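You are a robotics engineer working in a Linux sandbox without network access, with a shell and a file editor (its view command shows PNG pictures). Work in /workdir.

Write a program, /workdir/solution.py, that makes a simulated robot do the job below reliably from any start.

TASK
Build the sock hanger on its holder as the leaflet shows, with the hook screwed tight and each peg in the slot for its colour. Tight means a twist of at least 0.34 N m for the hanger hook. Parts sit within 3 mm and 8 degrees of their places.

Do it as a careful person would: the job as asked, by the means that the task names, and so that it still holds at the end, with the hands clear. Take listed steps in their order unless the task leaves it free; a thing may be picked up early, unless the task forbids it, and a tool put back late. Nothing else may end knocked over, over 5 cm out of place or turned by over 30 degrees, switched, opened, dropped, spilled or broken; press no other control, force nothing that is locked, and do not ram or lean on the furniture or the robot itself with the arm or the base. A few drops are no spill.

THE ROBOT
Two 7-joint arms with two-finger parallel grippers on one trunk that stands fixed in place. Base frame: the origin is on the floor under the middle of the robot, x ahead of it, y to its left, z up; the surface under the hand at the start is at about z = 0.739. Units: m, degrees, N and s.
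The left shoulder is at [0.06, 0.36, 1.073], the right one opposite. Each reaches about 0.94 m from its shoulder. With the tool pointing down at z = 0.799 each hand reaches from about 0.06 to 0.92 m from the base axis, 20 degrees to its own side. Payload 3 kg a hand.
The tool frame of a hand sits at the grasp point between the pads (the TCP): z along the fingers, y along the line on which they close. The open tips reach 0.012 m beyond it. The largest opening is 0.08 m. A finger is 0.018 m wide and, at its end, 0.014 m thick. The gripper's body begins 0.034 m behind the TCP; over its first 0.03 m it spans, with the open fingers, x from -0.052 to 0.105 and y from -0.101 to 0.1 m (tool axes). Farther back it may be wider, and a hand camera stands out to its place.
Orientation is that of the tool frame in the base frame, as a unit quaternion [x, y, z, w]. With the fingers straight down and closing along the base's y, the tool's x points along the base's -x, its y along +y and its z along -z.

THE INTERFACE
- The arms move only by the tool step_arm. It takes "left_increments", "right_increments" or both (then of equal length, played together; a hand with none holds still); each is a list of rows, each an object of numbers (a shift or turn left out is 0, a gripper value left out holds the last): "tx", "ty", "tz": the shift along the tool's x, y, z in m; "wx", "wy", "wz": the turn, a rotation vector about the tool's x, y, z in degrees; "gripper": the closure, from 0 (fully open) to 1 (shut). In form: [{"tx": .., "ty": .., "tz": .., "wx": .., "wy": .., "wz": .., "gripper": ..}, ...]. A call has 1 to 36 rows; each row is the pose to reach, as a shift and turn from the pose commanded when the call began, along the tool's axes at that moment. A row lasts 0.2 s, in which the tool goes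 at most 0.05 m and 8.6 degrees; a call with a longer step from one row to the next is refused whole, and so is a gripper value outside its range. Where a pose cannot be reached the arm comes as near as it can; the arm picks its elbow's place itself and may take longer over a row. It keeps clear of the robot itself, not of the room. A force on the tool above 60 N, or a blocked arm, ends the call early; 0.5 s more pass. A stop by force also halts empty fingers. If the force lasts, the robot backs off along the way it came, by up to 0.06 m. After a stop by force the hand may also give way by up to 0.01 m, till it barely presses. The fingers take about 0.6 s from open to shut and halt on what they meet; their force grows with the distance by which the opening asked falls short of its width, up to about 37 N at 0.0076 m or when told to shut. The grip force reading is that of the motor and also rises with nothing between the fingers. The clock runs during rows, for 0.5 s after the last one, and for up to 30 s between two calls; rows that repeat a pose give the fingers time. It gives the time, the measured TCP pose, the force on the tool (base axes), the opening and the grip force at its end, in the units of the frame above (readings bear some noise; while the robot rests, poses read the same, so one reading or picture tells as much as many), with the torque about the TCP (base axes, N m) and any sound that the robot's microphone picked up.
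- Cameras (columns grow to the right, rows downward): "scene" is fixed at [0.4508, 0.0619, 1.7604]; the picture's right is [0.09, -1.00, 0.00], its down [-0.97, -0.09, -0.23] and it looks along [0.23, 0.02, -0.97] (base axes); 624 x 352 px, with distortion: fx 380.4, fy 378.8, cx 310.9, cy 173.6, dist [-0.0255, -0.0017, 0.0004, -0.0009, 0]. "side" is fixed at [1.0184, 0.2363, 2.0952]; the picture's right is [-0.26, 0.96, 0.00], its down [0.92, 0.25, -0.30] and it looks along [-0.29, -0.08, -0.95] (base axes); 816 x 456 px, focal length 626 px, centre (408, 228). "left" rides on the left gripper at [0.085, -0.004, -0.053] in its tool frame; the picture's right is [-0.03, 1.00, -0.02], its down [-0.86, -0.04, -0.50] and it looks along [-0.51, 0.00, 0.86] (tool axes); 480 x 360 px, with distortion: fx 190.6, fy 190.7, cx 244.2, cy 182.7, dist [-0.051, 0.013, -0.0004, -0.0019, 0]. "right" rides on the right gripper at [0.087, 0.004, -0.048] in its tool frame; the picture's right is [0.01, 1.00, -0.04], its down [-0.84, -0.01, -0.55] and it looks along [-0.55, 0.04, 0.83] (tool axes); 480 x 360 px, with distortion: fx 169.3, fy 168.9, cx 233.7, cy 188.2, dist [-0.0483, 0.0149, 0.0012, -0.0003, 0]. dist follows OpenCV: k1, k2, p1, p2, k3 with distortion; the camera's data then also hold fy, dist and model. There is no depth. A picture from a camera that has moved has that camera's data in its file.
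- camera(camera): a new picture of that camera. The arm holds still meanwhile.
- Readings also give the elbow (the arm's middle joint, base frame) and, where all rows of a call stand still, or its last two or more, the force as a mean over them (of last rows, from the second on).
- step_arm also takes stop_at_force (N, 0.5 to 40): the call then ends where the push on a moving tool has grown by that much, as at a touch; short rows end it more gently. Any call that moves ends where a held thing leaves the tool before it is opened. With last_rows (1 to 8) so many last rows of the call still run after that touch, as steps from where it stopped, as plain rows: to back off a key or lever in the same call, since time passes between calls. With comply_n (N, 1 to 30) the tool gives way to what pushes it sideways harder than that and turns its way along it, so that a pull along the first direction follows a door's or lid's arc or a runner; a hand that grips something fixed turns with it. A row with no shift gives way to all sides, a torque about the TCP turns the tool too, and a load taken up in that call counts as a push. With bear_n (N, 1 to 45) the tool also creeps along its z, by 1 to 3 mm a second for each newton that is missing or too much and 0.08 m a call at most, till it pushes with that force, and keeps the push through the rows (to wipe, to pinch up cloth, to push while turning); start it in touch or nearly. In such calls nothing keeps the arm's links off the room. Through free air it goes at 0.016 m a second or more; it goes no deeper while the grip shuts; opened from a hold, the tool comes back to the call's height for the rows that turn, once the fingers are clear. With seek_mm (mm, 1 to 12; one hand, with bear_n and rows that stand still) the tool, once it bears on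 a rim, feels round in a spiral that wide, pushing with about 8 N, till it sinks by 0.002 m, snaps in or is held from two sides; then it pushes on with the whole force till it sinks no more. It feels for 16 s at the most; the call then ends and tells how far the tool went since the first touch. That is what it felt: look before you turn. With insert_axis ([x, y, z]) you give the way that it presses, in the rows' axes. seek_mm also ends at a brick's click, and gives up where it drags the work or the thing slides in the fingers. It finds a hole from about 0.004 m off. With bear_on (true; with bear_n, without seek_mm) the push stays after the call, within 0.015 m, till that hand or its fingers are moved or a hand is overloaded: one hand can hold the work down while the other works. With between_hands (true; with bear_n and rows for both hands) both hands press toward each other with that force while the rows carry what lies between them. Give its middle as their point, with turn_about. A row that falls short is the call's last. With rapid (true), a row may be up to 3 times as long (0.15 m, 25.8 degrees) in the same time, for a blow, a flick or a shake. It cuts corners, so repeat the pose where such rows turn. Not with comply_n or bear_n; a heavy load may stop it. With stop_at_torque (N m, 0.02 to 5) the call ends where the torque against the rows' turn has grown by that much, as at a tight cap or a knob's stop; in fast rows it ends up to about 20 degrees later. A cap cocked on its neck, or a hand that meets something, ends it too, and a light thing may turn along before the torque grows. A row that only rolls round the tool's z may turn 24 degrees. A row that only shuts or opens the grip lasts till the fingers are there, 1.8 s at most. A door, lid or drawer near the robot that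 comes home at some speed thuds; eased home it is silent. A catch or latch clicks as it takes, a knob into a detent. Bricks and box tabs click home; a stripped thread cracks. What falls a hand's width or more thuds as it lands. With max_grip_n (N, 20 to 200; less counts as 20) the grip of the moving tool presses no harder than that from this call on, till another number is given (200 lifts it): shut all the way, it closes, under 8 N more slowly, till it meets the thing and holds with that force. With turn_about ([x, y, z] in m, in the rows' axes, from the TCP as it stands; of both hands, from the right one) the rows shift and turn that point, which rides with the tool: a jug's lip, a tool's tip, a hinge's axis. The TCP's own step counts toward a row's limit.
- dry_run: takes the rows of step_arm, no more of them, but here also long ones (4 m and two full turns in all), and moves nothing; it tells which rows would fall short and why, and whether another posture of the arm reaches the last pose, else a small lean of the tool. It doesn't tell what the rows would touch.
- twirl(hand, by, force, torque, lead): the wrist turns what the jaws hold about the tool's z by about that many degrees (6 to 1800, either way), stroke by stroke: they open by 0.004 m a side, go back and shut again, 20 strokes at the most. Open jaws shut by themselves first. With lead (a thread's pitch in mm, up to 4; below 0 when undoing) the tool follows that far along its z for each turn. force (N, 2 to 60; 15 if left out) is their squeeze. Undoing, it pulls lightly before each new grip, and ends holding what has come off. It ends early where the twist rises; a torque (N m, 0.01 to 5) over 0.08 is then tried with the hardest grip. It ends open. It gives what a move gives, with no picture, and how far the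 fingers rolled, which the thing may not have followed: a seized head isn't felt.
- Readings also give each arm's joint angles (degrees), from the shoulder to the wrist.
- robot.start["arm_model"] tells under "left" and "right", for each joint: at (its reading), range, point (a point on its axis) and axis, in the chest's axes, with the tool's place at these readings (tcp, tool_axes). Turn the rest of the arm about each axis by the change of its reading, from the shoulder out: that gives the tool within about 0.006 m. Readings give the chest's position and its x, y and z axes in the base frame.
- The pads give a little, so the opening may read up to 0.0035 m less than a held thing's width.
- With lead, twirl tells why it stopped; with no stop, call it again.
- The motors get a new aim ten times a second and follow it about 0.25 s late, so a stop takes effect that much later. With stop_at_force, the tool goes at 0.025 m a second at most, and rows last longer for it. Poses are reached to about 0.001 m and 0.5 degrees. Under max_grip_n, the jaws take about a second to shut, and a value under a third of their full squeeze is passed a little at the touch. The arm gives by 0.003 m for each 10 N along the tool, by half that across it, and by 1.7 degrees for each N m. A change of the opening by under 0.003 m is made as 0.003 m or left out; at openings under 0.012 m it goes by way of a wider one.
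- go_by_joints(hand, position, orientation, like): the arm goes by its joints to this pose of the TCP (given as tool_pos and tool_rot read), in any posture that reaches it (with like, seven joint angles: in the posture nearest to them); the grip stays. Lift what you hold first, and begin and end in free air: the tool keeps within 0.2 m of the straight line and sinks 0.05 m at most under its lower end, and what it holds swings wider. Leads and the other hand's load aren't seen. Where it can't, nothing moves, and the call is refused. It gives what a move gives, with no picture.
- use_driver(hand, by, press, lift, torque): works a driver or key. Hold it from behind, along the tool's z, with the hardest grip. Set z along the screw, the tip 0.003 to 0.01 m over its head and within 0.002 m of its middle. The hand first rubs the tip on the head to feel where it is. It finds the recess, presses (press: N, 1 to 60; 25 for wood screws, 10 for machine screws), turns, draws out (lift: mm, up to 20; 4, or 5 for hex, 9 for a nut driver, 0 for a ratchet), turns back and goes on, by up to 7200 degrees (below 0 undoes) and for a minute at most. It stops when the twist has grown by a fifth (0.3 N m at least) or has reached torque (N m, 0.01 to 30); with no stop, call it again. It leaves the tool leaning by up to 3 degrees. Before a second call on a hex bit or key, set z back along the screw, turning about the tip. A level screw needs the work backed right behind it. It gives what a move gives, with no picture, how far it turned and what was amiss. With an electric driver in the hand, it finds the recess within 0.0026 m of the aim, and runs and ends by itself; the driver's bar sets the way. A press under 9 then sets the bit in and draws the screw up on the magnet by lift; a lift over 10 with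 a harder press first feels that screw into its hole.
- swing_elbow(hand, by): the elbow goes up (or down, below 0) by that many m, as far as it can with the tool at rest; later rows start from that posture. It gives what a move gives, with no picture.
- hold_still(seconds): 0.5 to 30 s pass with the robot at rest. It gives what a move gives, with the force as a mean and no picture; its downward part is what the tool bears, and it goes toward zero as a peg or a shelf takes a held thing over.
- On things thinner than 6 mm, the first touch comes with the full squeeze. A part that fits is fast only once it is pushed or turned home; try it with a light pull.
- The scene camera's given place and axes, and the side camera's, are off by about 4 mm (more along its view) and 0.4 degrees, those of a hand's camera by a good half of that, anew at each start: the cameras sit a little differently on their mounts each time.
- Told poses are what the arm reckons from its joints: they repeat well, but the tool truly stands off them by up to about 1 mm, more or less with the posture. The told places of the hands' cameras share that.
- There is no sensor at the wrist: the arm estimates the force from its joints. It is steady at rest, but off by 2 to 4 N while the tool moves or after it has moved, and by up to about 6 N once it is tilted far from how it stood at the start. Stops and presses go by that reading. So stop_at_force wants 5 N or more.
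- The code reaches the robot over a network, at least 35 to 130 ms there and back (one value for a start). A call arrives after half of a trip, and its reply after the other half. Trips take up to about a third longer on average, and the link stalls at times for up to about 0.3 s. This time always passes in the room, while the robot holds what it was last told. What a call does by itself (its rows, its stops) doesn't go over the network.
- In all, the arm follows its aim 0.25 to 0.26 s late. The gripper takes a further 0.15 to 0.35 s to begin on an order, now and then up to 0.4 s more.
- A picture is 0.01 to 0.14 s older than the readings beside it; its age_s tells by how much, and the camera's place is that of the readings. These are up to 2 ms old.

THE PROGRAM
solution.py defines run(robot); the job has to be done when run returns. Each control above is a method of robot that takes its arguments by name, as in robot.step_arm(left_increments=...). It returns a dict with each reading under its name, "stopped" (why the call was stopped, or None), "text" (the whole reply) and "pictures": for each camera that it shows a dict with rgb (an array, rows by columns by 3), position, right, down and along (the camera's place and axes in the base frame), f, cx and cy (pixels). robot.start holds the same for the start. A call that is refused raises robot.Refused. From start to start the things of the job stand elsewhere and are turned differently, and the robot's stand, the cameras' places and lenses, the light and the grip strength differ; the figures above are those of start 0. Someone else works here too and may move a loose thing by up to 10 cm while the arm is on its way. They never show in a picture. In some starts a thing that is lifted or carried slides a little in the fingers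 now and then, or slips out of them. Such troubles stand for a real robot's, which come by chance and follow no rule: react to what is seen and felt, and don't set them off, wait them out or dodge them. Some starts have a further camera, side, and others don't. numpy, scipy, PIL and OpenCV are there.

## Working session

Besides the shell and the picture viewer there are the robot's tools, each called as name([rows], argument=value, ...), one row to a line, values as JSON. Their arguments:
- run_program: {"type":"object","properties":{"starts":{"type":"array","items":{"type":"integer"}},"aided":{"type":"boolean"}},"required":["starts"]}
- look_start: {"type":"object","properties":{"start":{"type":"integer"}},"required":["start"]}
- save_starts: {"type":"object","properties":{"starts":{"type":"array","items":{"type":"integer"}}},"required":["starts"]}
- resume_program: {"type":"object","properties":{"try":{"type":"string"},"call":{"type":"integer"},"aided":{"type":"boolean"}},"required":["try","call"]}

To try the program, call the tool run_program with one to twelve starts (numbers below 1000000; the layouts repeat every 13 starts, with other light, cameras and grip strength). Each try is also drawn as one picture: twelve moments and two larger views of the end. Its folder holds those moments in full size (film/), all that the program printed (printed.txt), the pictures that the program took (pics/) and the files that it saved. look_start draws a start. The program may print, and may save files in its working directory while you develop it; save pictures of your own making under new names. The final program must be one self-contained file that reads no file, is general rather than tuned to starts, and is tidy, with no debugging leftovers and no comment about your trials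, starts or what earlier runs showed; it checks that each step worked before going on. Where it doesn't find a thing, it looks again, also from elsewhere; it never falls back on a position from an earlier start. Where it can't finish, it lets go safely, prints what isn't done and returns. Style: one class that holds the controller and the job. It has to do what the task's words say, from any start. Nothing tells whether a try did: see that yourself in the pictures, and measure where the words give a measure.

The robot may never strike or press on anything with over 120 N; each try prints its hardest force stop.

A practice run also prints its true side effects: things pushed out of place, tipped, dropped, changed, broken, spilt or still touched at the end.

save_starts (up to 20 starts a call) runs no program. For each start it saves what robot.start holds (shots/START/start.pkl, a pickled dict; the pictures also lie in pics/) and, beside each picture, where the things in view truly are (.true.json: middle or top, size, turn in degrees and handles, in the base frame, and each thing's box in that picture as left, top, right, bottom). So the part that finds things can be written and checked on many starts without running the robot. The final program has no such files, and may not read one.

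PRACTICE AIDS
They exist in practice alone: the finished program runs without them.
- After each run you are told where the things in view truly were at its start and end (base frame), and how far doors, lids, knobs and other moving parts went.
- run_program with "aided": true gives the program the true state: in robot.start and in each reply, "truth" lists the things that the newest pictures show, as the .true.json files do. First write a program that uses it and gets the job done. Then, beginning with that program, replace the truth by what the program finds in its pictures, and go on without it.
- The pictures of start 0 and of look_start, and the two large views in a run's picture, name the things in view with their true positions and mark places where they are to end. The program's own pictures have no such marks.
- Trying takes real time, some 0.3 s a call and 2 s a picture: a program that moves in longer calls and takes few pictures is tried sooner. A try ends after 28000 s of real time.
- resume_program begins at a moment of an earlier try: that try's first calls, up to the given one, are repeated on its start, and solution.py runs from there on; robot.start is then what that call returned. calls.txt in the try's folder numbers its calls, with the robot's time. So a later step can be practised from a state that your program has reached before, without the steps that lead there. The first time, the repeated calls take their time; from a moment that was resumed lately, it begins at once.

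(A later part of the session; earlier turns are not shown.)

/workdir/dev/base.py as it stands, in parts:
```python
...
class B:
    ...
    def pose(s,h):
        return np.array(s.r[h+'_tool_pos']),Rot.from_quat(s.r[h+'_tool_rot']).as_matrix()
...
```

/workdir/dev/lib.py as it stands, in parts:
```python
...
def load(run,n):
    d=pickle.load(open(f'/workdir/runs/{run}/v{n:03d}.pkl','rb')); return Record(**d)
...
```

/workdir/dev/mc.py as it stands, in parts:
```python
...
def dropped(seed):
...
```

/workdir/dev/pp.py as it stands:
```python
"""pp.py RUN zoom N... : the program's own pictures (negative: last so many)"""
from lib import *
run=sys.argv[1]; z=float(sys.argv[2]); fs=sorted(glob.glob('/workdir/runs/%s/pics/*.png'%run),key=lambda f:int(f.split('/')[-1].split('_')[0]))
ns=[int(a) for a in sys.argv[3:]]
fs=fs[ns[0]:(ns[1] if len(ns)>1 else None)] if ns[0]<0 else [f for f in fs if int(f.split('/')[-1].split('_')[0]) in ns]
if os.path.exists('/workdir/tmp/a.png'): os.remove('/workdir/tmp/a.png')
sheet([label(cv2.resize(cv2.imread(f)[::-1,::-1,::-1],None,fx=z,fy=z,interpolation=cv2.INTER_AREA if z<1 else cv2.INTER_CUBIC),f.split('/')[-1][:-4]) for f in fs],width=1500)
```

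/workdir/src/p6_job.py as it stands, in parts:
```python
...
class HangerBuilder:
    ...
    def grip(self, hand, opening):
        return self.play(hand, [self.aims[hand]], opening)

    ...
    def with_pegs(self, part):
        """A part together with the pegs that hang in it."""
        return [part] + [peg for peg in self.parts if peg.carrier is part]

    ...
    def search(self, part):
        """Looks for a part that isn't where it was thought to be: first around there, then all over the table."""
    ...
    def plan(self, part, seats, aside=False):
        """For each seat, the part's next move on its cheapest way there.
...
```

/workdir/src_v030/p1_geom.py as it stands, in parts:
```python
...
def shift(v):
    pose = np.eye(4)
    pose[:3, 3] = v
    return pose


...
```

View /workdir/tmp/a.png

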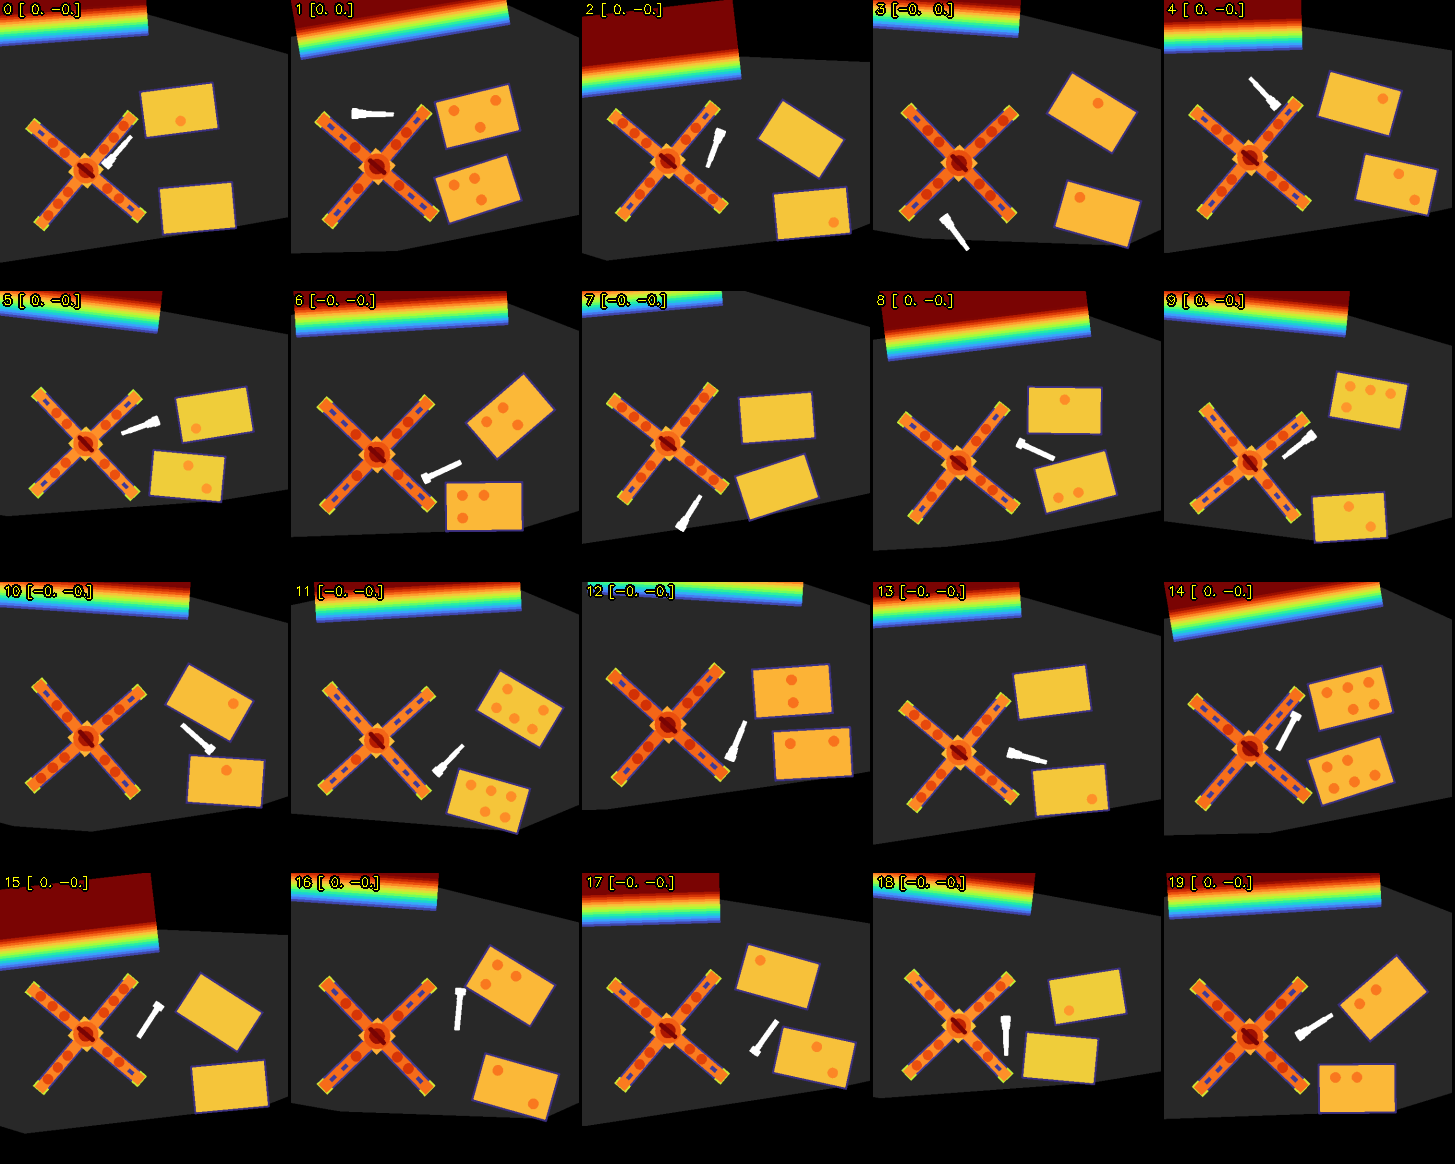

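```bash
cd /workdir; python - <<'EOF'
import glob,re
tot={}
for f in sorted(glob.glob('runs/*/log.txt')):
    L=open(f).read().split('\n'); cur=None
    for n,l in enumerate(L):
        m=re.match(r'\s*lift_out move\[[\d.]+ (\w+) (\w+)/',l)
        if m: cur=(m[2],n); tot[m[2]]=tot.get(m[2],0)+1; t0=[re.search(r' t(\d+) ',x) for x in L[n-6:n] if re.search(r' t(\d+) ',x)]
        if 'left the tool' in l:
            ctx=[x.split()[0] for x in L[cur[1]:n] if re.match(r'\s*(lift_out|travel|insert|screw|swing)',x)]
            note=[x.strip()[10:60] for x in L[n:n+200] if 'take_note' in x][:1]
            print(f.split('/')[1],cur[0],ctx[-1],re.search(r'\d+r',l)[0],re.search(r'\[[^]]*\]',l)[0],re.search(r'row \d+',l)[0],'dt',int(re.search(r' t(\d+) ',l)[1])-int(t0[-1][1]) if t0 else None,note)
print(tot)
EOF
grep -l "left the tool" runs/031*/*.txt
```

```text
020_start7 hub travel 15r [740.8 115.4 831.7] row 15 dt 7 ['hub/teal(630.5 80.5 770.9|y157.2 t132.3) view30']
  File "<stdin>", line 9, in <module>
TypeError: 'NoneType' object is not subscriptable
```

```bash
cd /workdir; cat > dev/slips.py <<'EOF'
import glob,re
tot={}
g=lambda p,l:(re.search(p,l) or [''])[0]
for f in sorted(glob.glob('/workdir/runs/*/log.txt')):
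    L=open(f).read().split('\n'); cur=('?',0);t0=[]
    for n,l in enumerate(L):
        m=re.match(r'\s*lift_out move\[[-\d.]+ (\w+) (\w+)/',l)
        if m: cur=(m[2],n); tot[m[2]]=tot.get(m[2],0)+1; t0=[re.search(r' t(\d+) ',x) for x in L[n-6:n] if re.search(r' t(\d+) ',x)]
        if 'left the tool' in l:
            ctx=[x.split()[0] for x in L[cur[1]:n] if re.match(r'\s*(lift_out|travel|insert|screw|swing)',x)]
            note=[x.strip()[10:60] for x in L[n:n+200] if 'take_note' in x][:1]
            print(f.split('/')[3],cur[0],ctx[-1:],g(r'\d+r',l),g(r'\[[^]]*\]',l),g(r'row \d+',l),'dt',int(re.search(r' t(\d+) ',l)[1])-int(t0[-1][1]) if t0 else None,note)
print(tot)
EOF
python dev/slips.py; ls runs/031_start63; head -5 runs/031_start63/calls.txt; grep -c . runs/031_start63/calls.txt; grep -n -B12 -A3 "left the tool" runs/032_start63/log.txt | cut -c1-260 | tail -20
```

```text
020_start7 hub ['travel'] 15r [740.8 115.4 831.7] row 15 dt 7 ['hub/teal(630.5 80.5 770.9|y157.2 t132.3) view30']
023_start20 ? ['travel'] 1r [903.1 171.3 762. ] row 1 dt None ['hook/teal(709.5 558.4 758.8|y-18.8 t107.5) view28']
023_start20 peg ['lift_out'] 8r [ 642.6 -158.3  878.4] row 6 dt 2 ['peg/yellow(641.6 -158.9 809.7|y19.5 t0.0) view61']
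023_start23 arm ['travel'] 20r [706.8 124.1 886.6] row 12 dt 4 ['arm/white(717.9 138.8 748.4|y-75.6 t0.0) view44']
023_start24 peg ['travel'] 12r [ 770.9 -292.7  947.7] row 7 dt 84 ['peg/blue(694.2 -295.6 749.5|y3.3 t85.3) view77']
025_start24 arm ['travel'] 20r [588.3  79.8 789.4] row 1 dt 2 ['arm/white(588.8 47.2 739.2|y-89.8 t0.0) view30']
026_start24 arm ['travel'] 16r [670.6 -78.  859.1] row 4 dt 3 []
028_start24 peg ['lift_out'] 8r [ 814.  -384.4  887.1] row 6 dt 1 ['peg/yellow(815.0 -383.9 817.4|y81.1 t0.0) view59']
029_start12 hook ['travel'] 3r [691.4 238.9 833.4] row 3 dt 116 []
030_start12 arm ['travel'] 20r [594.5 224.9 893.7] row 4 dt 3 ['arm/white(611.1 230.3 758.4|y-65.5 t179.2) view27']
030_start2 arm ['lift_out'] 3r [547.9 277.2 786.5] row 3 dt 2 ['arm/white(571.1 257.7 739.1|y-39.1 t0.0) view29']
032_start63 peg ['travel'] 20r [ 783.8 -209.6  951.8] row 12 dt 5 ['peg/blue(844.4 -246.8 750.5|y45.8 t85.5) view73']
{'hub': 97, 'arm': 403, 'hook': 171, 'peg': 834}
calls.txt
film
film.png
pics
printed.txt
solution.py
1 3.2 s step_arm
2 4.9 s step_arm
3 5.0 s camera
4 7.0 s step_arm
5 7.0 s camera
283
1257-      reach_for right (775.4 -360.6 832.7|y-135.8 t170.0) 0.02715
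1258-        #609  r 1r g27  [ 776.2 -361.1  892.5] F [0.1, 0.1, 0.2] Tz 0.12 w26.9/0 q [ 16  47 -20  75   9  66 -47] t941  
1259-        #610  r 1r   [ 775.6 -360.5  872.9] F [-1.0, 0.0, -0.2] Tz 0.12 w26.9/0 q [ 16  49 -20  75   9  64 -47] t942  
1260-        #611  r 9r  {'stop_at_force': 9} [ 775.6 -360.8  832.9] F [-1.2, -0.2, 1.0] Tz 0.22 w26.9/0 q [ 15  52 -19  75   9  61 -47] t944  
1261-      =reach_for True 
1262-      #612  r 1r g0  [ 775.6 -360.9  833. ] F [-1.2, -0.3, 1.1] Tz 0.22 w17.3/41 q [ 15  52 -19  75   9  61 -47] t945  
1263-    =pick True 
1264-    lift_out move[3.2 right peg/blue(775.4 -360.6 818.1|y59.2 t0.0) grip(0.0 0.0 14.6|y165.0 t170.0) end(794.1 -11.7 830.2|y-136.3 t0.0) final=blue peg of arm 1]
1265-      #613  r 8r   [ 775.5 -360.6  917.9] F [-0.7, 0.1, -0.3] Tz 0.09 w17.3/41 q [ 15  45 -20  74   7  69 -47] t947  
1266-    deliver move[3.2 right peg/blue(775.5 -360.6 903.3|y59.4 t0.0) grip(0.0 0.0 14.6|y165.0 t170.0) end(794.1 -11.7 830.2|y-136.3 t0.0) final=blue peg of arm 1]
1267-      aim move[3.2 right peg/blue(775.5 -360.6 903.3|y59.4 t0.0) grip(0.0 0.0 14.6|y165.0 t170.0) end(794.1 -11.7 830.2|y-136.3 t0.0) final=blue peg of arm 1]
1268-        travel right (794.1 -11.7 924.2|y28.7 t170.0)
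1269:          #614  r 20r   [ 783.8 -209.6  951.8] F [0.2, -0.4, 0.7] Tz 0.02 w0.0/32 q [  15   41   -5   74    1   64 -104] t950 STOP stopped in row 12 (right hand): the held thing left the tool; the commanded pose is now the measured one {'heard': 'thud', '
1270-        =travel False 
1271-    =deliver False 
1272-    #615  r 1r g0  [ 783.9 -209.6  951.7] F [0.1, 0.1, 1.2] Tz 0.01 w0.0/32 q [  15   42   -5   74    1   64 -104] t951  
```

```bash
cd /workdir/dev; cat > x.py <<'EOF'
from mc import *
for seed in range(int(sys.argv[1]),int(sys.argv[1])+int(sys.argv[2])):
    b,p,s=dropped(seed)
    for r in [x for x in b.parts if x.kind=='rack']:
        d=r.pose[:3,0]*np.sign(r.pose[:3,0]@(r.pose-b.holder.pose)[:3,3])*0.12
        for x in b.with_pegs(r): x.pose=shift(d)@x.pose
    m=b.plan(p,[s])[0]
    print('%d:%s%.0f'%(seed,'~' if getattr(m,'rough',0) else '',m.cost),end=' ',flush=True)
EOF
export OMP_NUM_THREADS=1; (timeout 560 python x.py 0 30 > ../tmp/mc1.txt &  timeout 560 python x.py 30 30 > ../tmp/mc2.txt; wait); cat ../tmp/mc1.txt ../tmp/mc2.txt; echo; grep -h "refit rack" ../runs/0[23]*/log.txt | awk '{print}' | python -c "
import sys,re
n=0
for l in sys.stdin:
    d=[float(x) for x in re.search(r' d \[([^]]*)\]',l)[1].split()]
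    if max(map(abs,d))>5: print(l.strip()[:150]); n+=1
    if n>8: break"; python - <<'EOF'
import json,glob
d=json.load(open(glob.glob('/workdir/shots/0/pics/*scene.true.json')[0]))
for x in (d if isinstance(d,list) else d.get('things',d)): 
    if 'peg' not in x['name'] or 'rack' in x['name']: print({k:v for k,v in x.items() if k not in('box',)})
EOF
```

```text
0:inf 1:inf 2:inf 3:~49 4:inf 5:29 6:~48 7:17 8:35 9:inf 10:~51 11:~55 12:~65 13:~50 14:inf 15:~51 16:~53 17:21 18:inf 19:~54 20:~51 21:inf 22:17 23:32 24:inf 25:~57 26:26 27:~61 28:29 29:14 30:29 31:inf 32:inf 33:~51 34:~59 35:inf 36:45 37:18 38:~72 39:inf 40:inf 41:~57 42:18 43:~76 44:~58 45:30 46:~55 47:~61 48:inf 49:~82 50:~52 51:~50 52:~52 53:22 54:~50 55:inf 56:15 57:inf 58:~50 59:inf 
{'name': 'hanger hub', 'centre': [0.749, 0.234, 0.765], 'size': [0.051, 0.051, 0.052], 'yaw': -135.0, 'tilt': 0, 'foot_top_z': [0.739, 0.79]}
{'name': 'hanger arm', 'centre': [0.534, 0.34, 0.75], 'size': [0.139, 0.021, 0.023], 'yaw': -63.0, 'tilt': 0, 'foot_top_z': [0.739, 0.761]}
{'name': 'hanger arm', 'centre': [0.687, 0.351, 0.75], 'size': [0.139, 0.021, 0.023], 'yaw': -71.0, 'tilt': 0, 'foot_top_z': [0.739, 0.761]}
{'name': 'hanger arm', 'centre': [0.811, 0.422, 0.75], 'size': [0.139, 0.021, 0.023], 'yaw': -56.0, 'tilt': 0, 'foot_top_z': [0.739, 0.761]}
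{'name': 'hanger arm', 'centre': [0.625, 0.178, 0.75], 'size': [0.139, 0.021, 0.023], 'yaw': 76.0, 'tilt': 0, 'foot_top_z': [0.739, 0.761]}
```

```bash
cd /workdir; dev/st runs/032_start62 runs/030_start10 runs/029_start10 runs/023_start23; grep -n "=next_move\|take_note\|=search\|=pick False\|=sits False" runs/032_start62/log.txt | head -60 | sed 's/  */ /g' | cut -c1-190
```

```text
_start62 arL34> S@14 arL46> !pic:192 arL46> !con:208 !con:225 S@23 arL68t88> S@29 huL1 feel arL20t90> arR7t90 !con:476 !con:492 S@42 LOST arR6 !sit:843 S@88 arL0 arL4 arR43t176> arL27t180> arL13t90> !con:1104 !con:1119 S@105 arR10t90 S@114
_start10 arL34> S@14 arL46> !pic:192 arL46> !con:208 !pic:239 arL46> !con:255 !con:271 S@26 arL44> S@32 huL1 !con:407 !con:422 S@40 huL1 arR6 arR3 arL0 arL0 hoL14t95> hoR0 peR6 peR4 peR4 peR2 peR6 peR2 peR1 peR1 peR7 peR2 peR1 peR0 swin swin swin
_start10 arL34> S@14 arL46> !pic:192 arL46> !pic:218 arL46> !con:234 !con:250 S@24 arL44> S@30 huL1 feel arR6 arR3 arL0 arL0 hoL14t94> hoR0 !scr:892 S@59 hoR0 !scr:1017 S@66 hoR6 peL6 peR3 peR2 peR2 peR7 push peR2 peR1 peR0 peR7 peR2 peR1 peR0 swin swin
_start23 arL34> S@14 arL46> !pic:187 arL46> !con:199 !con:216 S@23 huL1 arR6 arL0 SLIP !tra:415 !del:416 S@39 arL0 arL0 arL46> S@51 arL4 hoL14t94> hoR0 peR4 peR3 peR2 peR1 peR5 peR2 peR1 peR1 feel !ins:1285 feel !ins:1301 peR6 peR2 peR0 peR0 swin swin swin swin swin
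90: =next_move move[34.5 left arm/white(834.1 41.0 746.4|y-31.5 t0.0) grip(-63.5 -0.0 23.1|y151.5 t180.0) end(750.0 370.0 746.4|y0.0 t0.0) final=station] cpu4.4
164: take_note arm/white(751.7 353.5 746.6|y-13.5 t0.0) view19
165: =search True cpu8.1
171: =next_move move[45.8 left arm/white(918.4 139.5 746.4|y96.4 t0.0) grip(63.5 0.0 30.2|y-66.4 t146.8) end(770.0 450.0 746.4|y150.0 t0.0) final=station] 
192: =pick False 
198: =next_move move[46.3 left arm/white(918.3 139.0 746.4|y96.2 t0.0) grip(63.5 0.0 30.2|y-51.2 t146.8) end(770.0 450.0 746.4|y150.0 t0.0) final=station] cpu2.2
261: take_note arm/white(881.6 128.0 757.1|y88.8 t88.3) view28
262: =search True cpu8.8
269: =next_move move[67.5 left arm/white(881.6 128.0 757.1|y88.8 t88.3) grip(63.5 7.8 18.4|y62.0 t54.3) end(756.0 458.1 757.1|y60.0 t90.0) final=station] cpu3.0
342: take_note arm/white(748.4 461.0 757.2|y56.4 t89.9) view34
343: =search True cpu8.5
349: =next_move move[0.7 left hub/teal(758.3 236.7 746.4|y10.1 t0.0) grip(0.0 14.1 27.7|y90.0 t180.0) end(732.9 -33.5 797.9|y41.2 t0.0) final=hub] 
422: =next_move move[19.9 left arm/white(748.4 461.0 757.2|y56.4 t89.9) grip(-35.3 11.5 18.1|y-165.0 t90.0) end(618.1 -204.0 817.5|y120.0 t90.0) final=station] cpu5.9
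465: =next_move move[6.8 right arm/white(618.1 -204.0 817.5|y120.0 t90.0) grip(-35.3 0.0 24.6|y180.0 t150.0) end(795.5 20.8 815.2|y41.2 t0.0) final=arm 1] cpu4.0
750: =search False cpu68.7
765: =next_move move[6.4 right arm/white(621.5 106.7 746.4|y175.3 t0.0) grip(25.2 0.0 21.7|y180.0 t180.0) end(788.0 -95.4 815.2|y-49.0 t0.0) final=arm 4] cpu3.0
843: =sits False 
879: take_note arm/white(751.6 -126.5 774.6|y-158.0 t175.9) view93
880: =search True cpu10.4
894: =next_move move[0.0 left arm/white(634.6 239.4 746.4|y72.7 t0.0) grip(-20.2 0.0 21.7|y-0.0 t180.0) end(678.4 28.7 815.2|y131.3 t0.0) final=arm 2] cpu4.2
950: =next_move move[4.0 left arm/white(751.7 353.5 746.6|y-13.5 t0.0) grip(-20.2 0.0 23.1|y180.0 t170.0) end(795.4 20.7 815.2|y41.3 t0.0) final=arm 1] cpu3.6
1005: =next_move move[43.2 right arm/white(751.6 -126.5 774.6|y-158.0 t175.9) grip(35.3 -0.0 7.1|y-180.0 t15.0) end(690.0 230.0 769.2|y-150.0 t180.0) final=station] cpu3.3
1049: =next_move move[26.7 left arm/white(690.0 230.0 769.2|y-150.0 t180.0) grip(-35.3 -0.0 7.1|y0.0 t15.0) end(698.1 244.0 817.5|y-120.0 t90.0) final=station] cpu2.9
1094: =next_move move[12.8 left arm/white(698.1 244.0 817.5|y-120.0 t90.0) grip(-35.3 0.0 24.1|y180.0 t160.0) end(740.0 140.0 746.4|y-120.0 t0.0) final=station] cpu3.4
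1155: take_note arm/white(689.9 252.0 817.5|y-26.4 t90.0) view110
1156: =search True cpu7.6
1173: =next_move move[10.1 right arm/white(689.9 252.0 817.5|y-26.4 t90.0) grip(-35.3 0.0 24.1|y-0.0 t160.0) end(787.3 -96.2 815.2|y-49.2 t0.0) final=arm 4] 
1300: take_note arm/white(1102.3 -257.2 813.5|y-17.6 t89.0) view125
1301: =search True cpu22.6
1305: =next_move None cpu4.6
```

```bash
cd /workdir; dev/ln 032_start62 171 230 200; echo ......; dev/ln 032_start62 422 495 200
```

```text
 =next_move move[45.8 left arm/white(918.4 139.5 746.4|y96.4 t0.0) grip(63.5 0.0 30.2|y-66.4 t146.8) end(770.0 450.0 746.4|y150.0 t0.0) final=station] 
 travel left (911.3 202.6 836.6|y30.0 t146.8) 0.08
 #60 l 20r g80 [816.4 280.2 867.8] F [1.9, -0.7, -1.0] Tz 0.31 w79.5/0 t153 
 #61 l 16r g80 [910.7 203.4 885.9] F [0.4, 0.3, -0.5] Tz 0.1 w79.5/0 t157 
 #62 l 10r {'saf': 12} [911.5 202.8 836.7] F [1.8, 0.5, -1.2] Tz 0.17 w79.5/0 t159 
 PIC 20 left
 refit arm 0.69 n101 /14 d [-0.1 -0.5 -0. ] [-0. 0. -0.2] (918.3 139.0 746.4|y96.2 t0.0) TRUE d[-0.3 1. 0.2] y96.0 t0
 #64 l 1r g76 [911.4 202.8 836.6] F [1.8, 0.6, -1.4] Tz 0.17 w75.6/0 t161 
 #65 l 2r [911.2 202.5 816.2] F [0.9, 0.0, 0.0] Tz 0.2 w75.6/0 t162 
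 #66 l 8r {'saf': 9} [911.4 202. 776.4] F [1.6, 0.8, -0.4] Tz 0.22 w75.6/0 t164 
 #67 l 1r g0 [911.1 202.2 775.8] F [1.3, 0.4, -1.1] Tz 0.12 w0.0/23 t165 
 #68 l 1r g76 [911.1 202.2 776.2] F [1.1, 0.2, -1.1] Tz 0.12 w75.6/0 t167 
 #69 l 4r [911.5 201.8 820.5] F [0.3, 0.2, -1.2] Tz 0.13 w75.6/0 t168 
 =pick False 
 inspect
=advance None cpu2.4
advance [hub]
 =next_move move[46.3 left arm/white(918.3 139.0 746.4|y96.2 t0.0) grip(63.5 0.0 30.2|y-51.2 t146.8) end(770.0 450.0 746.4|y150.0 t0.0) final=station] cpu2.2
 travel left (911.4 202.1 836.6|y45.0 t146.8) 0.08
 #70 l 2r g80 [911.5 202.1 886.6] F [1.5, 0.0, -1.2] Tz 0.2 w79.5/0 t172 
 #71 l 10r {'saf': 12} [911.6 201.7 837.2] F [1.8, 0.5, -2.1] Tz 0.39 w79.5/0 t174 
 PIC 21 left
 refit arm 0.49 n72 /14 d [0. 0. 0.] [0. 0. 0.] (918.3 139.0 746.4|y96.2 t0.0) TRUE d[-25.3 -11. -0.8] y89.0 t90
 =confirm False 
 look_at [0.9183 0.139 0.7626] 0.2 -45
 travel left (864.4 192.9 844.7|y135.0 t160.0) 0.08
 #73 l 13r g80 [864.1 192.8 886.7] F [0.7, -0.9, -1.4] Tz -0.02 w79.5/0 t178 
 #74 l 9r {'saf': 12} [864.5 192.3 845.2] F [0.0, 0.9, -0.2] Tz 0.29 w79.5/0 t180 
 PIC 22 left
 look_at [0.9183 0.139 0.7626] 0.2 45
 travel left (862.3 134.1 873.2|y-175.0 t160.0) 0.08
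 #76 l 7r g80 [862.7 134.5 886.3] F [1.0, -0.1, -0.5] Tz 0.07 w79.5/0 t182 
 #77 l 3r {'saf': 12} [862.8 133.7 874.1] F [1.2, 1.0, -0.2] Tz 0.15 w79.5/0 t183 
 PIC 23 left
 refit arm 0.33 n162 /14 d [0. 0. 0.] [0. 0. 0.] (918.3 139.0 746.4|y96.2 t0.0) TRUE d[-25.3 -11. -0.8] y89.0 t90
 =confirm False 
 search arm/white(918.3 139.0 746.4|y96.2 t0.0)
 look_at [0.9183 0.139 0.7464] 0.3 -70
 travel left (830.0 244.2 904.8|y130.0 t170.0) 0.08
 #79 l 8r g80 [830.5 243.8 905. ] F [1.1, -1.0, -0.8] Tz 0.03 w79.5/0 t187 
......
 =next_move move[19.9 left arm/white(748.4 461.0 757.2|y56.4 t89.9) grip(-35.3 11.5 18.1|y-165.0 t90.0) end(618.1 -204.0 817.5|y120.0 t90.0) final=station] cpu5.9
 travel left (743.9 421.6 828.7|y-123.6 t164.8) 0.08
 #143 l 12r g80 [743.4 421.7 887. ] F [1.0, -0.4, -0.4] Tz 0.2 w80.1/0 t324 
 #144 l 12r {'saf': 12} [744. 421.8 828.1] F [0.9, 0.8, 0.5] Tz 0.16 w80.1/0 t327 
 PIC 39 left
 refit arm 0.94 n161 /1 d [-0.3 0.3 0.6] [1. 1.6 0.3] (748.1 461.3 757.8|y56.7 t91.8) TRUE d[-0.6 -0.1 -0.4] y56.0 t90
 #146 l 1r g24 [744.1 421.8 828.3] F [1.1, 0.6, 0.5] Tz 0.14 w24.0/0 t328 
 #147 l 1r [745. 421.5 809.1] F [0.9, 0.9, -0.6] Tz 0.29 w24.0/0 t329 
 #148 l 9r {'saf': 9} [744. 421.5 768.9] F [1.5, 0.8, -1.0] Tz 0.25 w24.0/0 t332 
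 #149 l 1r g0 [744. 421.5 768.7] F [1.5, 0.8, -1.2] Tz 0.27 w9.3/34 t333 
 #150 l 3r [743.5 421.7 793.1] F [1.4, 0.7, -1.3] Tz -0.06 w9.0/34 t334 
 travel left (599.0 -194.0 882.8|y30.0 t105.0)
 #151 l 20r [664.3 79.6 943.5] F [2.9, 0.2, -1.4] Tz 0.2 w9.0/34 t339 
 #152 l 15r [ 599.4 -193.2 882.2] F [1.7, 0.5, -1.3] Tz 0.24 w9.0/34 t343 
 =aim (599.0 -194.0 852.8|y30.0 t105.0) 
 #153 l 6r {'saf': 7} [ 599.9 -194.1 856.7] F [1.4, 1.0, -1.4] Tz 0.27 w9.0/34 t345 
 #154 l 5r {'saf': 7} [ 599.7 -194.8 853.4] F [1.6, 0.2, -1.6] Tz 0.37 w9.0/34 t347 STOP r5 force
 bear_down left (599.0 -194.0 852.8|y30.0 t105.0) 0
 =bear_down False 
 =press True 
 =insert True 
 =deliver True 
 #155 l 1r g24 [ 599.8 -194.7 853.4] F [1.6, 0.2, -1.6] Tz 0.36 w24.0/0 t348 
 #156 l 4r [ 599.5 -194.5 898.4] F [1.7, 0.1, -2.9] Tz 0.14 w24.0/0 t349 
=advance None cpu6.2
advance [4]
 =next_move move[6.8 right arm/white(618.1 -204.0 817.5|y120.0 t90.0) grip(-35.3 0.0 24.6|y180.0 t150.0) end(795.5 20.8 815.2|y41.2 t0.0) final=arm 1] cpu4.0
 travel right (605.8 -182.6 912.8|y-60.0 t120.0) 0.08
 #157 l 20r [ 559. 505.2 1037.7] F [1.3, -0.4, -1.2] Tz 0.23 w24.0/0 t358 {'heard': 'thud'}
 #158 l 4r [ 550.1 659.7 1062.5] F [1.1, 0.3, 0.2] Tz 0.2 w24.0/0 t359 
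 #159 r 19r g80 [ 606. -181.6 911.5] F [3.1, 3.4, 2.2] Tz -0.28 w80.1/0 t364 
 PIC 40 right
 refit arm 0.17 n9 /1 d [0. 0. 0.] [0. 0. 0.] (618.1 -204.0 817.5|y120.0 t90.0) TRUE d[ 9.6 301.1 -59.5] y175.0 t0
 =confirm False 
 look_at [ 0.61 -0.19 0.8175] 0.2 -45
 travel right (599.4 -179.4 940.7|y135.0 t180.0) 0.08
 #161 r 20r g80 [ 600.8 -179.9 939. ] F [1.6, 2.4, 1.9] Tz -0.21 w80.1/0 t368 
 #162 r 4r g80 [ 599.3 -179.5 940.9] F [-0.4, 0.9, 1.3] Tz -0.18 w80.1/0 t370 
 PIC 41 right
 look_at [ 0.61 -0.19 0.8175] 0.2 45
 travel right (599.4 -200.6 940.7|y-135.0 t180.0) 0.08
 #164 r 12r g80 [ 599.6 -201.2 940.2] F [0.0, 1.8, 1.4] Tz -0.16 w80.1/0 t373 
 PIC 42 right
 refit arm 0.16 n72 /1 d [0. 0. 0.] [0. 0. 0.] (618.1 -204.0 817.5|y120.0 t90.0) TRUE d[ 9.6 301.1 -59.5] y175.0 t0
 =confirm False 
 search arm/white(618.1 -204.0 817.5|y120.0 t90.0)
 look_at [ 0.6181 -0.204 0.7464] 0.3 -70
 travel right (595.8 -142.9 956.2|y110.0 t180.0) 0.08
```

```bash
cd /workdir/dev; cat sv.py; rm -f ../tmp/a.png; python sv.py 032_start62 0.78 20 21 22 39 40 41 42 43
```

```text
"""sv.py RUN zoom n n n ... : saved views with the believed parts drawn (suffix r: raw)"""
from lib import *
ims=[]
for a in sys.argv[3:]:
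    d=load(sys.argv[1],int(a.rstrip('r')))
    ims.append(label(overlay(d.view,[] if a.endswith('r') else d.parts,d.scale,float(sys.argv[2]),crop=False),a))
sheet(ims)
```

View /workdir/tmp/a.png

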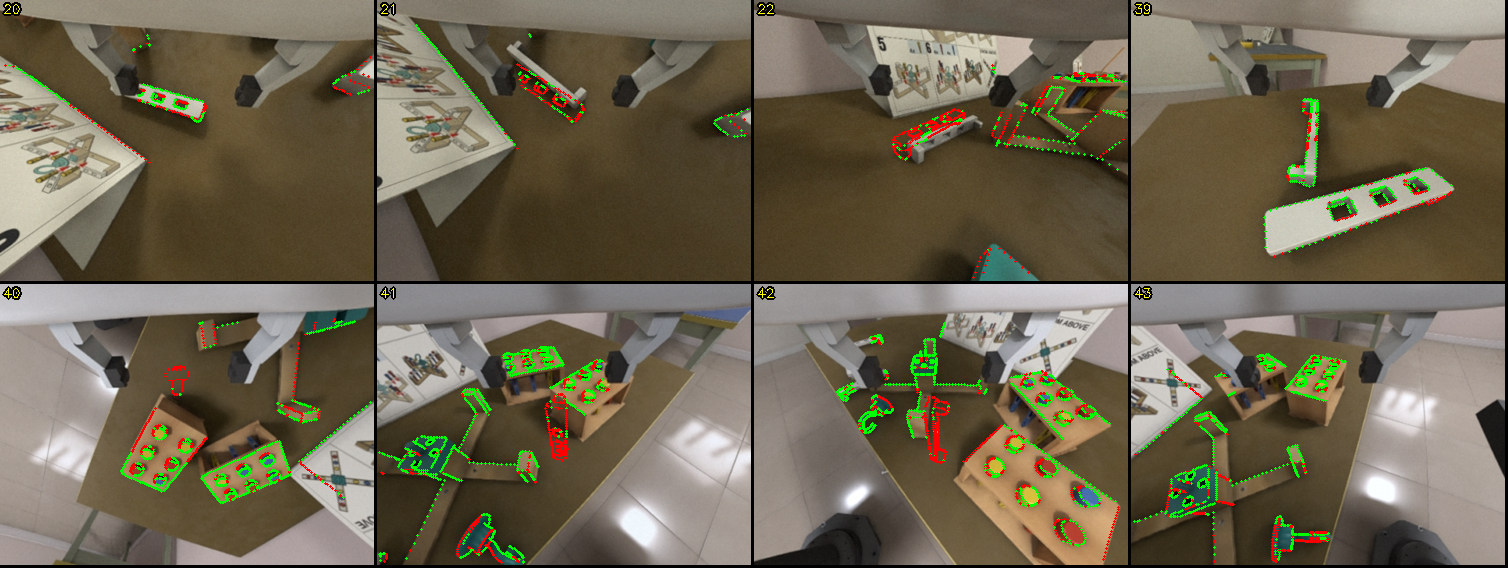

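```bash
cd /workdir; python - <<'EOF'
import glob,re
for f in sorted(glob.glob('runs/*/log.txt')):
    L=open(f).read().split('\n')
    for n,l in enumerate(L):
        m=re.match(r'\s*insert move\[[-\d.]+ (\w+) arm/.*grip(\(.*?\)) end\((\S+) (\S+) (\S+)\|y(\S+) t90.0\) final=station',l)
        if m and float(m[5])>790:
            nx=[x.strip() for x in L[n:n+60] if 'refit arm' in x][:1]
            pv=[x.strip() for x in L[n-40:n] if 'refit arm' in x][-1:]
            print(f.split('/')[1],m[2],m[3],m[4],pv and re.search(r'\|y.*?\)',pv[0])[0],[x[10:20]+x[x.find('TRUE'):] for x in nx])
EOF
dev/ln 032_start62 765 845 180
```

```text
020_start1 (-35.9 -0.0 6.4|y0.0 t45.0) 625.8 231.8 |y12.6 t179.4) ['0.79 n118 TRUE d[11.4  6.9 -0.8] y30.0 t90']
020_start10 (-35.3 12.5 18.1|y45.0 t90.0) 668.1 -44.0 |y60.5 t89.1) ['0.57 n29 /TRUE d[ 4.5 -6.3 -7. ] y-49.0 t90']
020_start5 (-33.9 11.1 17.4|y-165.0 t90.0) 657.8 -13.4 |y-40.2 t88.6) ['0.16 n8 /1TRUE d[34.7 65.   9. ] y133.0 t0']
020_start5 (-33.9 -11.1 17.4|y-15.0 t90.0) 695.5 260.0 |y10.9 t90.1) ['0.08 n4 /1TRUE d[-11.6  72.  -57. ] y-170.0 t180']
020_start7 (-34.4 -0.0 12.3|y180.0 t15.0) 700.0 524.3 |y46.8 t179.5) ['0.30 n27 /TRUE d[-2.  13.7  0. ] y-89.0 t90']
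026_start34 (-34.6 -0.0 6.8|y180.0 t15.0) 627.9 396.3 |y-34.0 t179.5) ['0.84 n132 TRUE d[-0.3  1.4 -0. ] y120.0 t90']
030_start12 (-36.3 -0.0 7.5|y180.0 t15.0) 760.0 293.4 |y-65.1 t179.2) []
032_start62 (-35.3 11.5 18.1|y-165.0 t90.0) 618.1 -204.0 |y56.7 t91.8) ['0.17 n9 /1TRUE d[  9.6 301.1 -59.5] y175.0 t0']
032_start62 (-35.3 -0.0 7.1|y0.0 t15.0) 698.1 244.0 |y-149.6 t179.6) ['0.43 n22 /TRUE d[-8.4  8.9 -0.5] y61.0 t90']
 =next_move move[6.4 right arm/white(621.5 106.7 746.4|y175.3 t0.0) grip(25.2 0.0 21.7|y180.0 t180.0) end(788.0 -95.4 815.2|y-49.0 t0.0) final=arm 4] cpu3.0
 travel right (596.4 108.8 828.2|y-4.7 t180.0) 0.08
 #288 r 20r g80 [607.4 95.6 895.2] F [1.4, 1.5, 1.7] Tz -0.15 w80.1/0 t707 
 #289 r 4r g80 [596.1 108.9 886.4] F [1.0, 1.8, 1.2] Tz -0.11 w80.1/0 t709 
 #290 r 12r {'saf': 12} [596.4 108.4 828.1] F [0.5, 1.1, 3.0] Tz -0.02 w80.1/0 t712 
 PIC 83 right
 refit arm 0.94 n163 /14 d [0.4 0.6 0. ] [-0. -0. 0.1] (621.9 107.3 746.4|y175.3 t0.0) TRUE d[ 0.1 -0.3 0.2] y175.0 t0
 #292 r 1r g36 [596.4 108.5 828.4] F [0.5, 1.2, 2.9] Tz -0.03 w36.6/0 t714 
 #293 r 2r [596.8 109.5 808.7] F [1.1, 0.9, 1.5] Tz -0.07 w36.6/0 t715 
 #294 r 9r {'saf': 9} [597.1 108.9 767.7] F [0.9, 0.4, 2.2] Tz -0.17 w36.6/0 t717 
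 #295 r 1r g0 [597.3 108.8 767.8] F [0.9, 1.7, 0.9] Tz -0.23 w20.7/34 t718 
 #296 r 3r [596.5 109.4 792.9] F [1.4, 2.0, -0.6] Tz -0.24 w20.7/34 t719 
 travel right (804.5 -114.4 857.3|y131.0 t180.0)
 #297 r 20r [711. -13.4 898.2] F [0.5, 2.2, 0.1] Tz 0.03 w20.7/34 t724 
 #298 r 16r [ 804.7 -114.5 858.2] F [0.4, 1.5, 2.5] Tz -0.14 w20.7/34 t728 
 PIC 84 right
 held arm 0.93 n127 /1 d [-0.1 -0.2 0.4] [ 0. 0. -0.2] (788.1 -95.7 836.9|y-49.2 t0.1) TRUE d[-0.1 0.7 -0.3] y-49.0 t0
 refit hub 1.00 n46 /3 d [-0.9 0. 0. ] [-0. 0. 0.4] (732.9 -33.1 797.9|y41.4 t0.0) TRUE d[0.1 0.1 0.4] y41.0 t0
 #300 r 2r [ 804.6 -114.1 857.5] F [0.2, 1.2, 1.7] Tz -0.08 w20.7/34 t729 
 =aim (804.3 -113.6 836.5|y131.6 t180.0) 
 work_in right (804.3 -113.6 836.5|y131.6 t180.0)
 #301 r 4r {'saf': 7} [ 804.2 -113.5 840. ] F [0.4, 1.2, 3.3] Tz -0.1 w20.7/34 t730 
 #302 r 5r {'saf': 7} [ 804.4 -112.9 836.1] F [0.3, 1.4, 2.4] Tz 0.01 w20.7/34 t732 STOP r5 force
 bear_down right (804.3 -113.6 836.5|y131.6 t180.0) 0
 =bear_down False 
 =press True 
 =work_in True 
 =insert True 
 =deliver True 
 #303 r 1r g36 [ 804.4 -112.9 836.1] F [0.7, 1.3, 1.7] Tz -0.05 w36.6/0 t733 
 #304 r 4r [ 804.3 -113.8 880.3] F [0.3, 1.4, 0.9] Tz -0.21 w36.6/0 t734 
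 PIC 85 right
 height_in_place arm/white(787.6 -94.3 814.7|y-48.6 t0.1) arm 4 view85
 refit hub 0.90 n64 /3 d [-0.6 -0.4 0. ] [-0. -0. -0.2] (732.3 -33.5 797.9|y41.2 t0.0) TRUE d[0.7 0.5 0.4] y41.0 t0
 refit arm 0.26 n44 /1 d [0. 0. 0.] [0. 0. 0.] (787.6 -94.3 814.7|y-48.6 t0.1) TRUE d[-0.6 -4.7 43.9] y-57.0 t1
 look_at [ 0.7867 -0.0956 0.8152] 0.16 0
 travel right (768.8 -95.6 887.7|y180.0 t180.0) 0.08
 #306 r 7r g80 [768.2 -95.9 887.4] F [1.4, 1.3, 0.6] Tz -0.14 w80.1/0 t737 
 PIC 86 right
 height_in_place arm/white(787.6 -94.3 814.7|y-48.6 t0.1) arm 4 view86
 refit hub 0.97 n139 /3 d [ 0.5 0.2 -0. ] [ 0. -0. -0.] (732.8 -33.2 797.9|y41.2 t0.0) TRUE d[0.2 0.2 0.4] y41.0 t0
 refit arm 0.22 n53 /1 d [0. 0. 0.] [0. 0. 0.] (787.6 -94.3 814.7|y-48.6 t0.1) TRUE d[-35.6 -31.7 -63.1] y-158.0 t176
 look_at [ 0.7871 -0.0953 0.8152] 0.16 60
 travel right (778.2 -110.8 887.7|y-120.0 t180.0) 0.08
 #308 r 8r g80 [ 778.1 -111.3 887.5] F [0.1, 2.5, 2.2] Tz -0.24 w80.1/0 t739 
 PIC 87 right
 height_in_place arm/white(787.6 -94.3 814.7|y-48.6 t0.1) arm 4 view87
 refit hub 0.98 n97 /3 d [ 0.5 0.6 -0. ] [-0. 0. 0.3] (733.3 -32.7 797.9|y41.5 t0.0) TRUE d[-0.3 -0.3 0.4] y41.0 t0
 refit arm 0.17 n38 /1 d [0. 0. 0.] [0. 0. 0.] (787.6 -94.3 814.7|y-48.6 t0.1) TRUE d[-35.6 -31.7 -63.1] y-158.0 t176
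 look_at [ 0.788 -0.0945 0.8152] 0.16 -60
 travel right (779.0 -79.0 887.7|y120.0 t180.0) 0.08
 #310 r 15r g80 [778.8 -79.6 888.1] F [0.3, 0.8, 1.0] Tz -0.14 w80.1/0 t743 
 PIC 88 right
 height_in_place arm/white(787.6 -94.3 814.7|y-48.6 t0.1) arm 4 view88
 refit hub 0.96 n135 /3 d [-1.1 -1. 0. ] [ 0. 0. -0.3] (732.2 -33.7 797.9|y41.2 t0.0) TRUE d[0.8 0.7 0.4] y41.0 t0
 refit arm 0.23 n42 /1 d [0. 0. 0.] [0. 0. 0.] (787.6 -94.3 814.7|y-48.6 t0.1) TRUE d[-35.6 -31.7 -63.1] y-158.0 t176
 =sits False 
 search arm/white(787.6 -94.3 814.7|y-48.6 t0.1)
 look_at [ 0.7876 -0.0943 0.7464] 0.3 -70
```

```bash
cd /workdir/dev; rm -f ../tmp/a.png; python sv.py 032_start62 1.6 84r 85r; sed -n 797,800p ../runs/032_start62/log.txt | cut -c1-400; cd ..; grep -h "refit" runs/*/log.txt | grep -E "refit (arm|hub|hook) 0\.[0-4]" | grep -E "TRUE d\[ *[-0-9.]+ +[-0-9.]+ +4[0-9]\." | head
```

```text
      insert move[6.4 right arm/white(787.8 -95.5 836.2|y-48.7 t0.0) grip(25.2 0.0 21.7|y180.0 t180.0) end(787.5 -95.0 815.2|y-48.6 t0.0) final=arm 4] (804.3 -113.6 836.5|y131.6 t180.0)
        work_in right (804.3 -113.6 836.5|y131.6 t180.0)
          press right (804.3 -113.6 836.5|y131.6 t180.0) 0
            #301  r 4r  {'stop_at_force': 7} [ 804.2 -113.5  840. ] F [0.4, 1.2, 3.3] Tz -0.1 w20.7/34 q [ 12  62  11  55 -11  63  71] t730  
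        refit arm 0.26 n75 /8 d [0. 0. 0.] [ 0.  0. -0.] (795.4 -20.7 803.3|y-37.4 t0.0) TRUE d[-28.4 -18.3  42.4] y-79.0 t40
        refit arm 0.29 n93 /8 d [0. 0. 0.] [ 0.  0. -0.] (795.4 -20.7 803.3|y-37.4 t0.0) TRUE d[-29.4 -19.3  41.4] y-79.0 t39
        refit arm 0.31 n102 /8 d [0. 0. 0.] [ 0.  0. -0.] (795.4 -20.7 803.3|y-37.4 t0.0) TRUE d[-28.4 -16.3  41.4] y-78.0 t39
        refit arm 0.34 n74 /8 d [0. 0. 0.] [ 0.  0. -0.] (795.4 -20.7 803.3|y-37.4 t0.0) TRUE d[-28.4 -15.3  42.4] y-78.0 t40
        refit arm 0.26 n44 /1 d [0. 0. 0.] [0. 0. 0.] (787.6 -94.3 814.7|y-48.6 t0.1) TRUE d[-0.6 -4.7 43.9] y-57.0 t1
```

View /workdir/tmp/a.png

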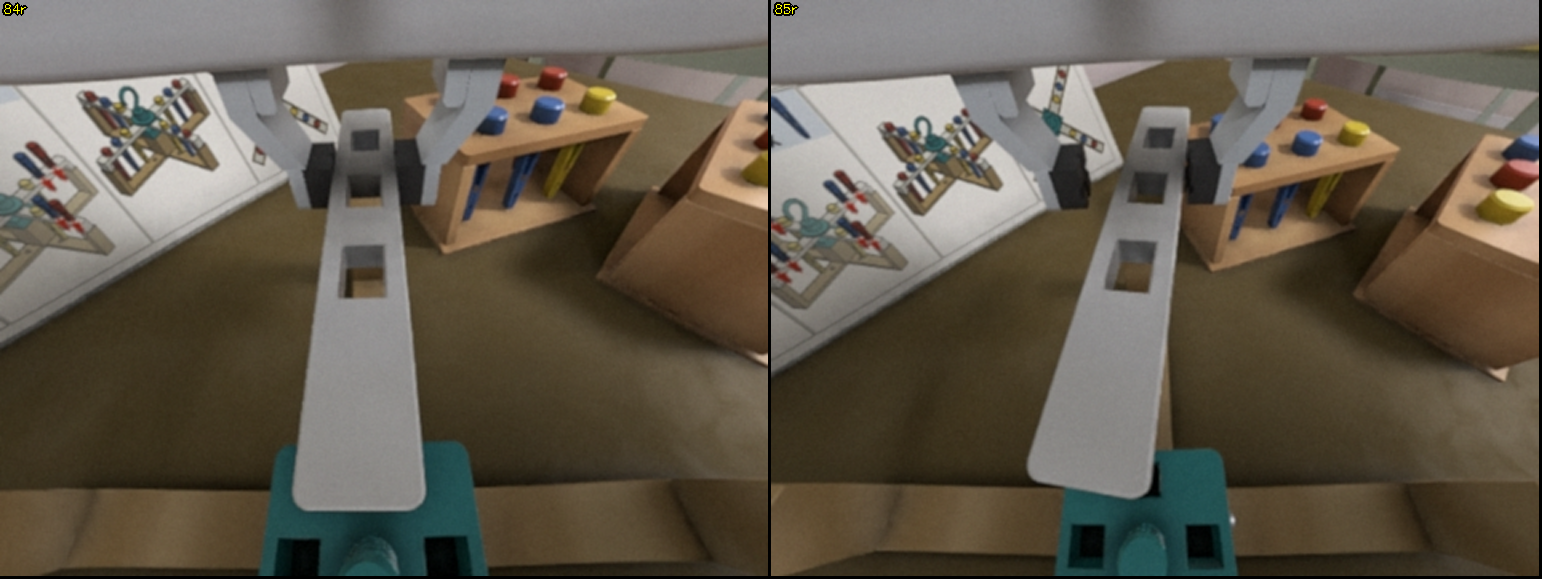

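```bash
cd /workdir; python - <<'EOF'
import glob,re
for f in sorted(glob.glob('runs/*/log.txt')):
    L=open(f).read().split('\n')
    for n,l in enumerate(L):
        if 'thud' in l:
            ctx=[(n-k,x.split()[0],(re.search(r'(hub|arm|hook|peg)/',x) or ['',''])[1]) for k,x in enumerate(L[:n]) if re.match(r'\s*(lift_out|let_go|DROP|insert |screw|swing|push_home)',x)][-1:]
            if ctx and ctx[0][1]!='DROP' and not any('DROP' in x for x in L[n-3:n+3]): print(f.split('/')[1],n+1,ctx,'SLIP' if 'left the tool' in l else '')
EOF
dev/st runs/0[23]* | grep -o "^_\?[a-z0-9]*\|[a-z][a-z][LR][0-9t>]* \(feel \)\?\(push \)*!sit:[0-9]*" | tr '\n' ' ' | sed 's/_\?start[0-9]* \(_\?start[0-9]* \)*/\n&/g' | awk '{s="";for(i=1;i<=NF;i++){if($i~/start/)r=$i; else s=s" "$i}; print r,s}'; grep -n "thud\|heard" runs/031_start6[23]/*.txt | head
```

```text
020_start5 737 [(8, 'let_go', 'arm')] 
020_start8 1201 [(2, 'let_go', 'peg')] 
023_start22 579 [(5, 'lift_out', 'arm')] 
023_start23 414 [(5, 'lift_out', 'arm')] SLIP
023_start24 1088 [(13, 'insert', 'peg')] SLIP
032_start62 469 [(11, 'let_go', 'arm')] 
032_start63 1269 [(5, 'lift_out', 'peg')] SLIP
  0
_start10  arR8t90 !sit:689 arL3 !sit:869 0 0 peR6 push !sit:1167 0 0 0 0 1 2
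_start17  peR2 push push push !sit:1499 peR0 push push push !sit:1646
_start24  4
_start24  4 4 5
_start34  6
_start17  peR8 !sit:1381
_start24  8
_start34  hoL0 !sit:798
_start39  9
_start12  9 9
_start37  9 0
_start12  0 arL0 feel !sit:564
_start37  0 0 0 0Traceback (most recent call last):
  File "/workdir/dev/st", line 6, in <module>
    for n,l in enumerate(open('/workdir/runs/%s/log.txt'%run.split('/')[-1])):
                         ~~~~^^^^^^^^^^^^^^^^^^^^^^^^^^^^^^^^^^^^^^^^^^^^^^^
FileNotFoundError: [Errno 2] No such file or directory: '/workdir/runs/031_start52/log.txt'
```

```bash
cd /workdir; for r in runs/031_*; do echo -n "$(basename $r) $(wc -l < $r/calls.txt) $(ls $r/pics/*.png | wc -l); "; done; cd dev; python pp.py 031_start63 0.38 -48
```

```text
031_start52 879 108; 031_start53 890 107; 031_start54 131 37; 031_start55 798 94; 031_start56 856 102; 031_start57 822 106; 031_start58 771 88; 031_start59 665 95; 031_start60 871 107; 031_start61 798 99; 031_start62 1018 140; 031_start63 283 80; 
```

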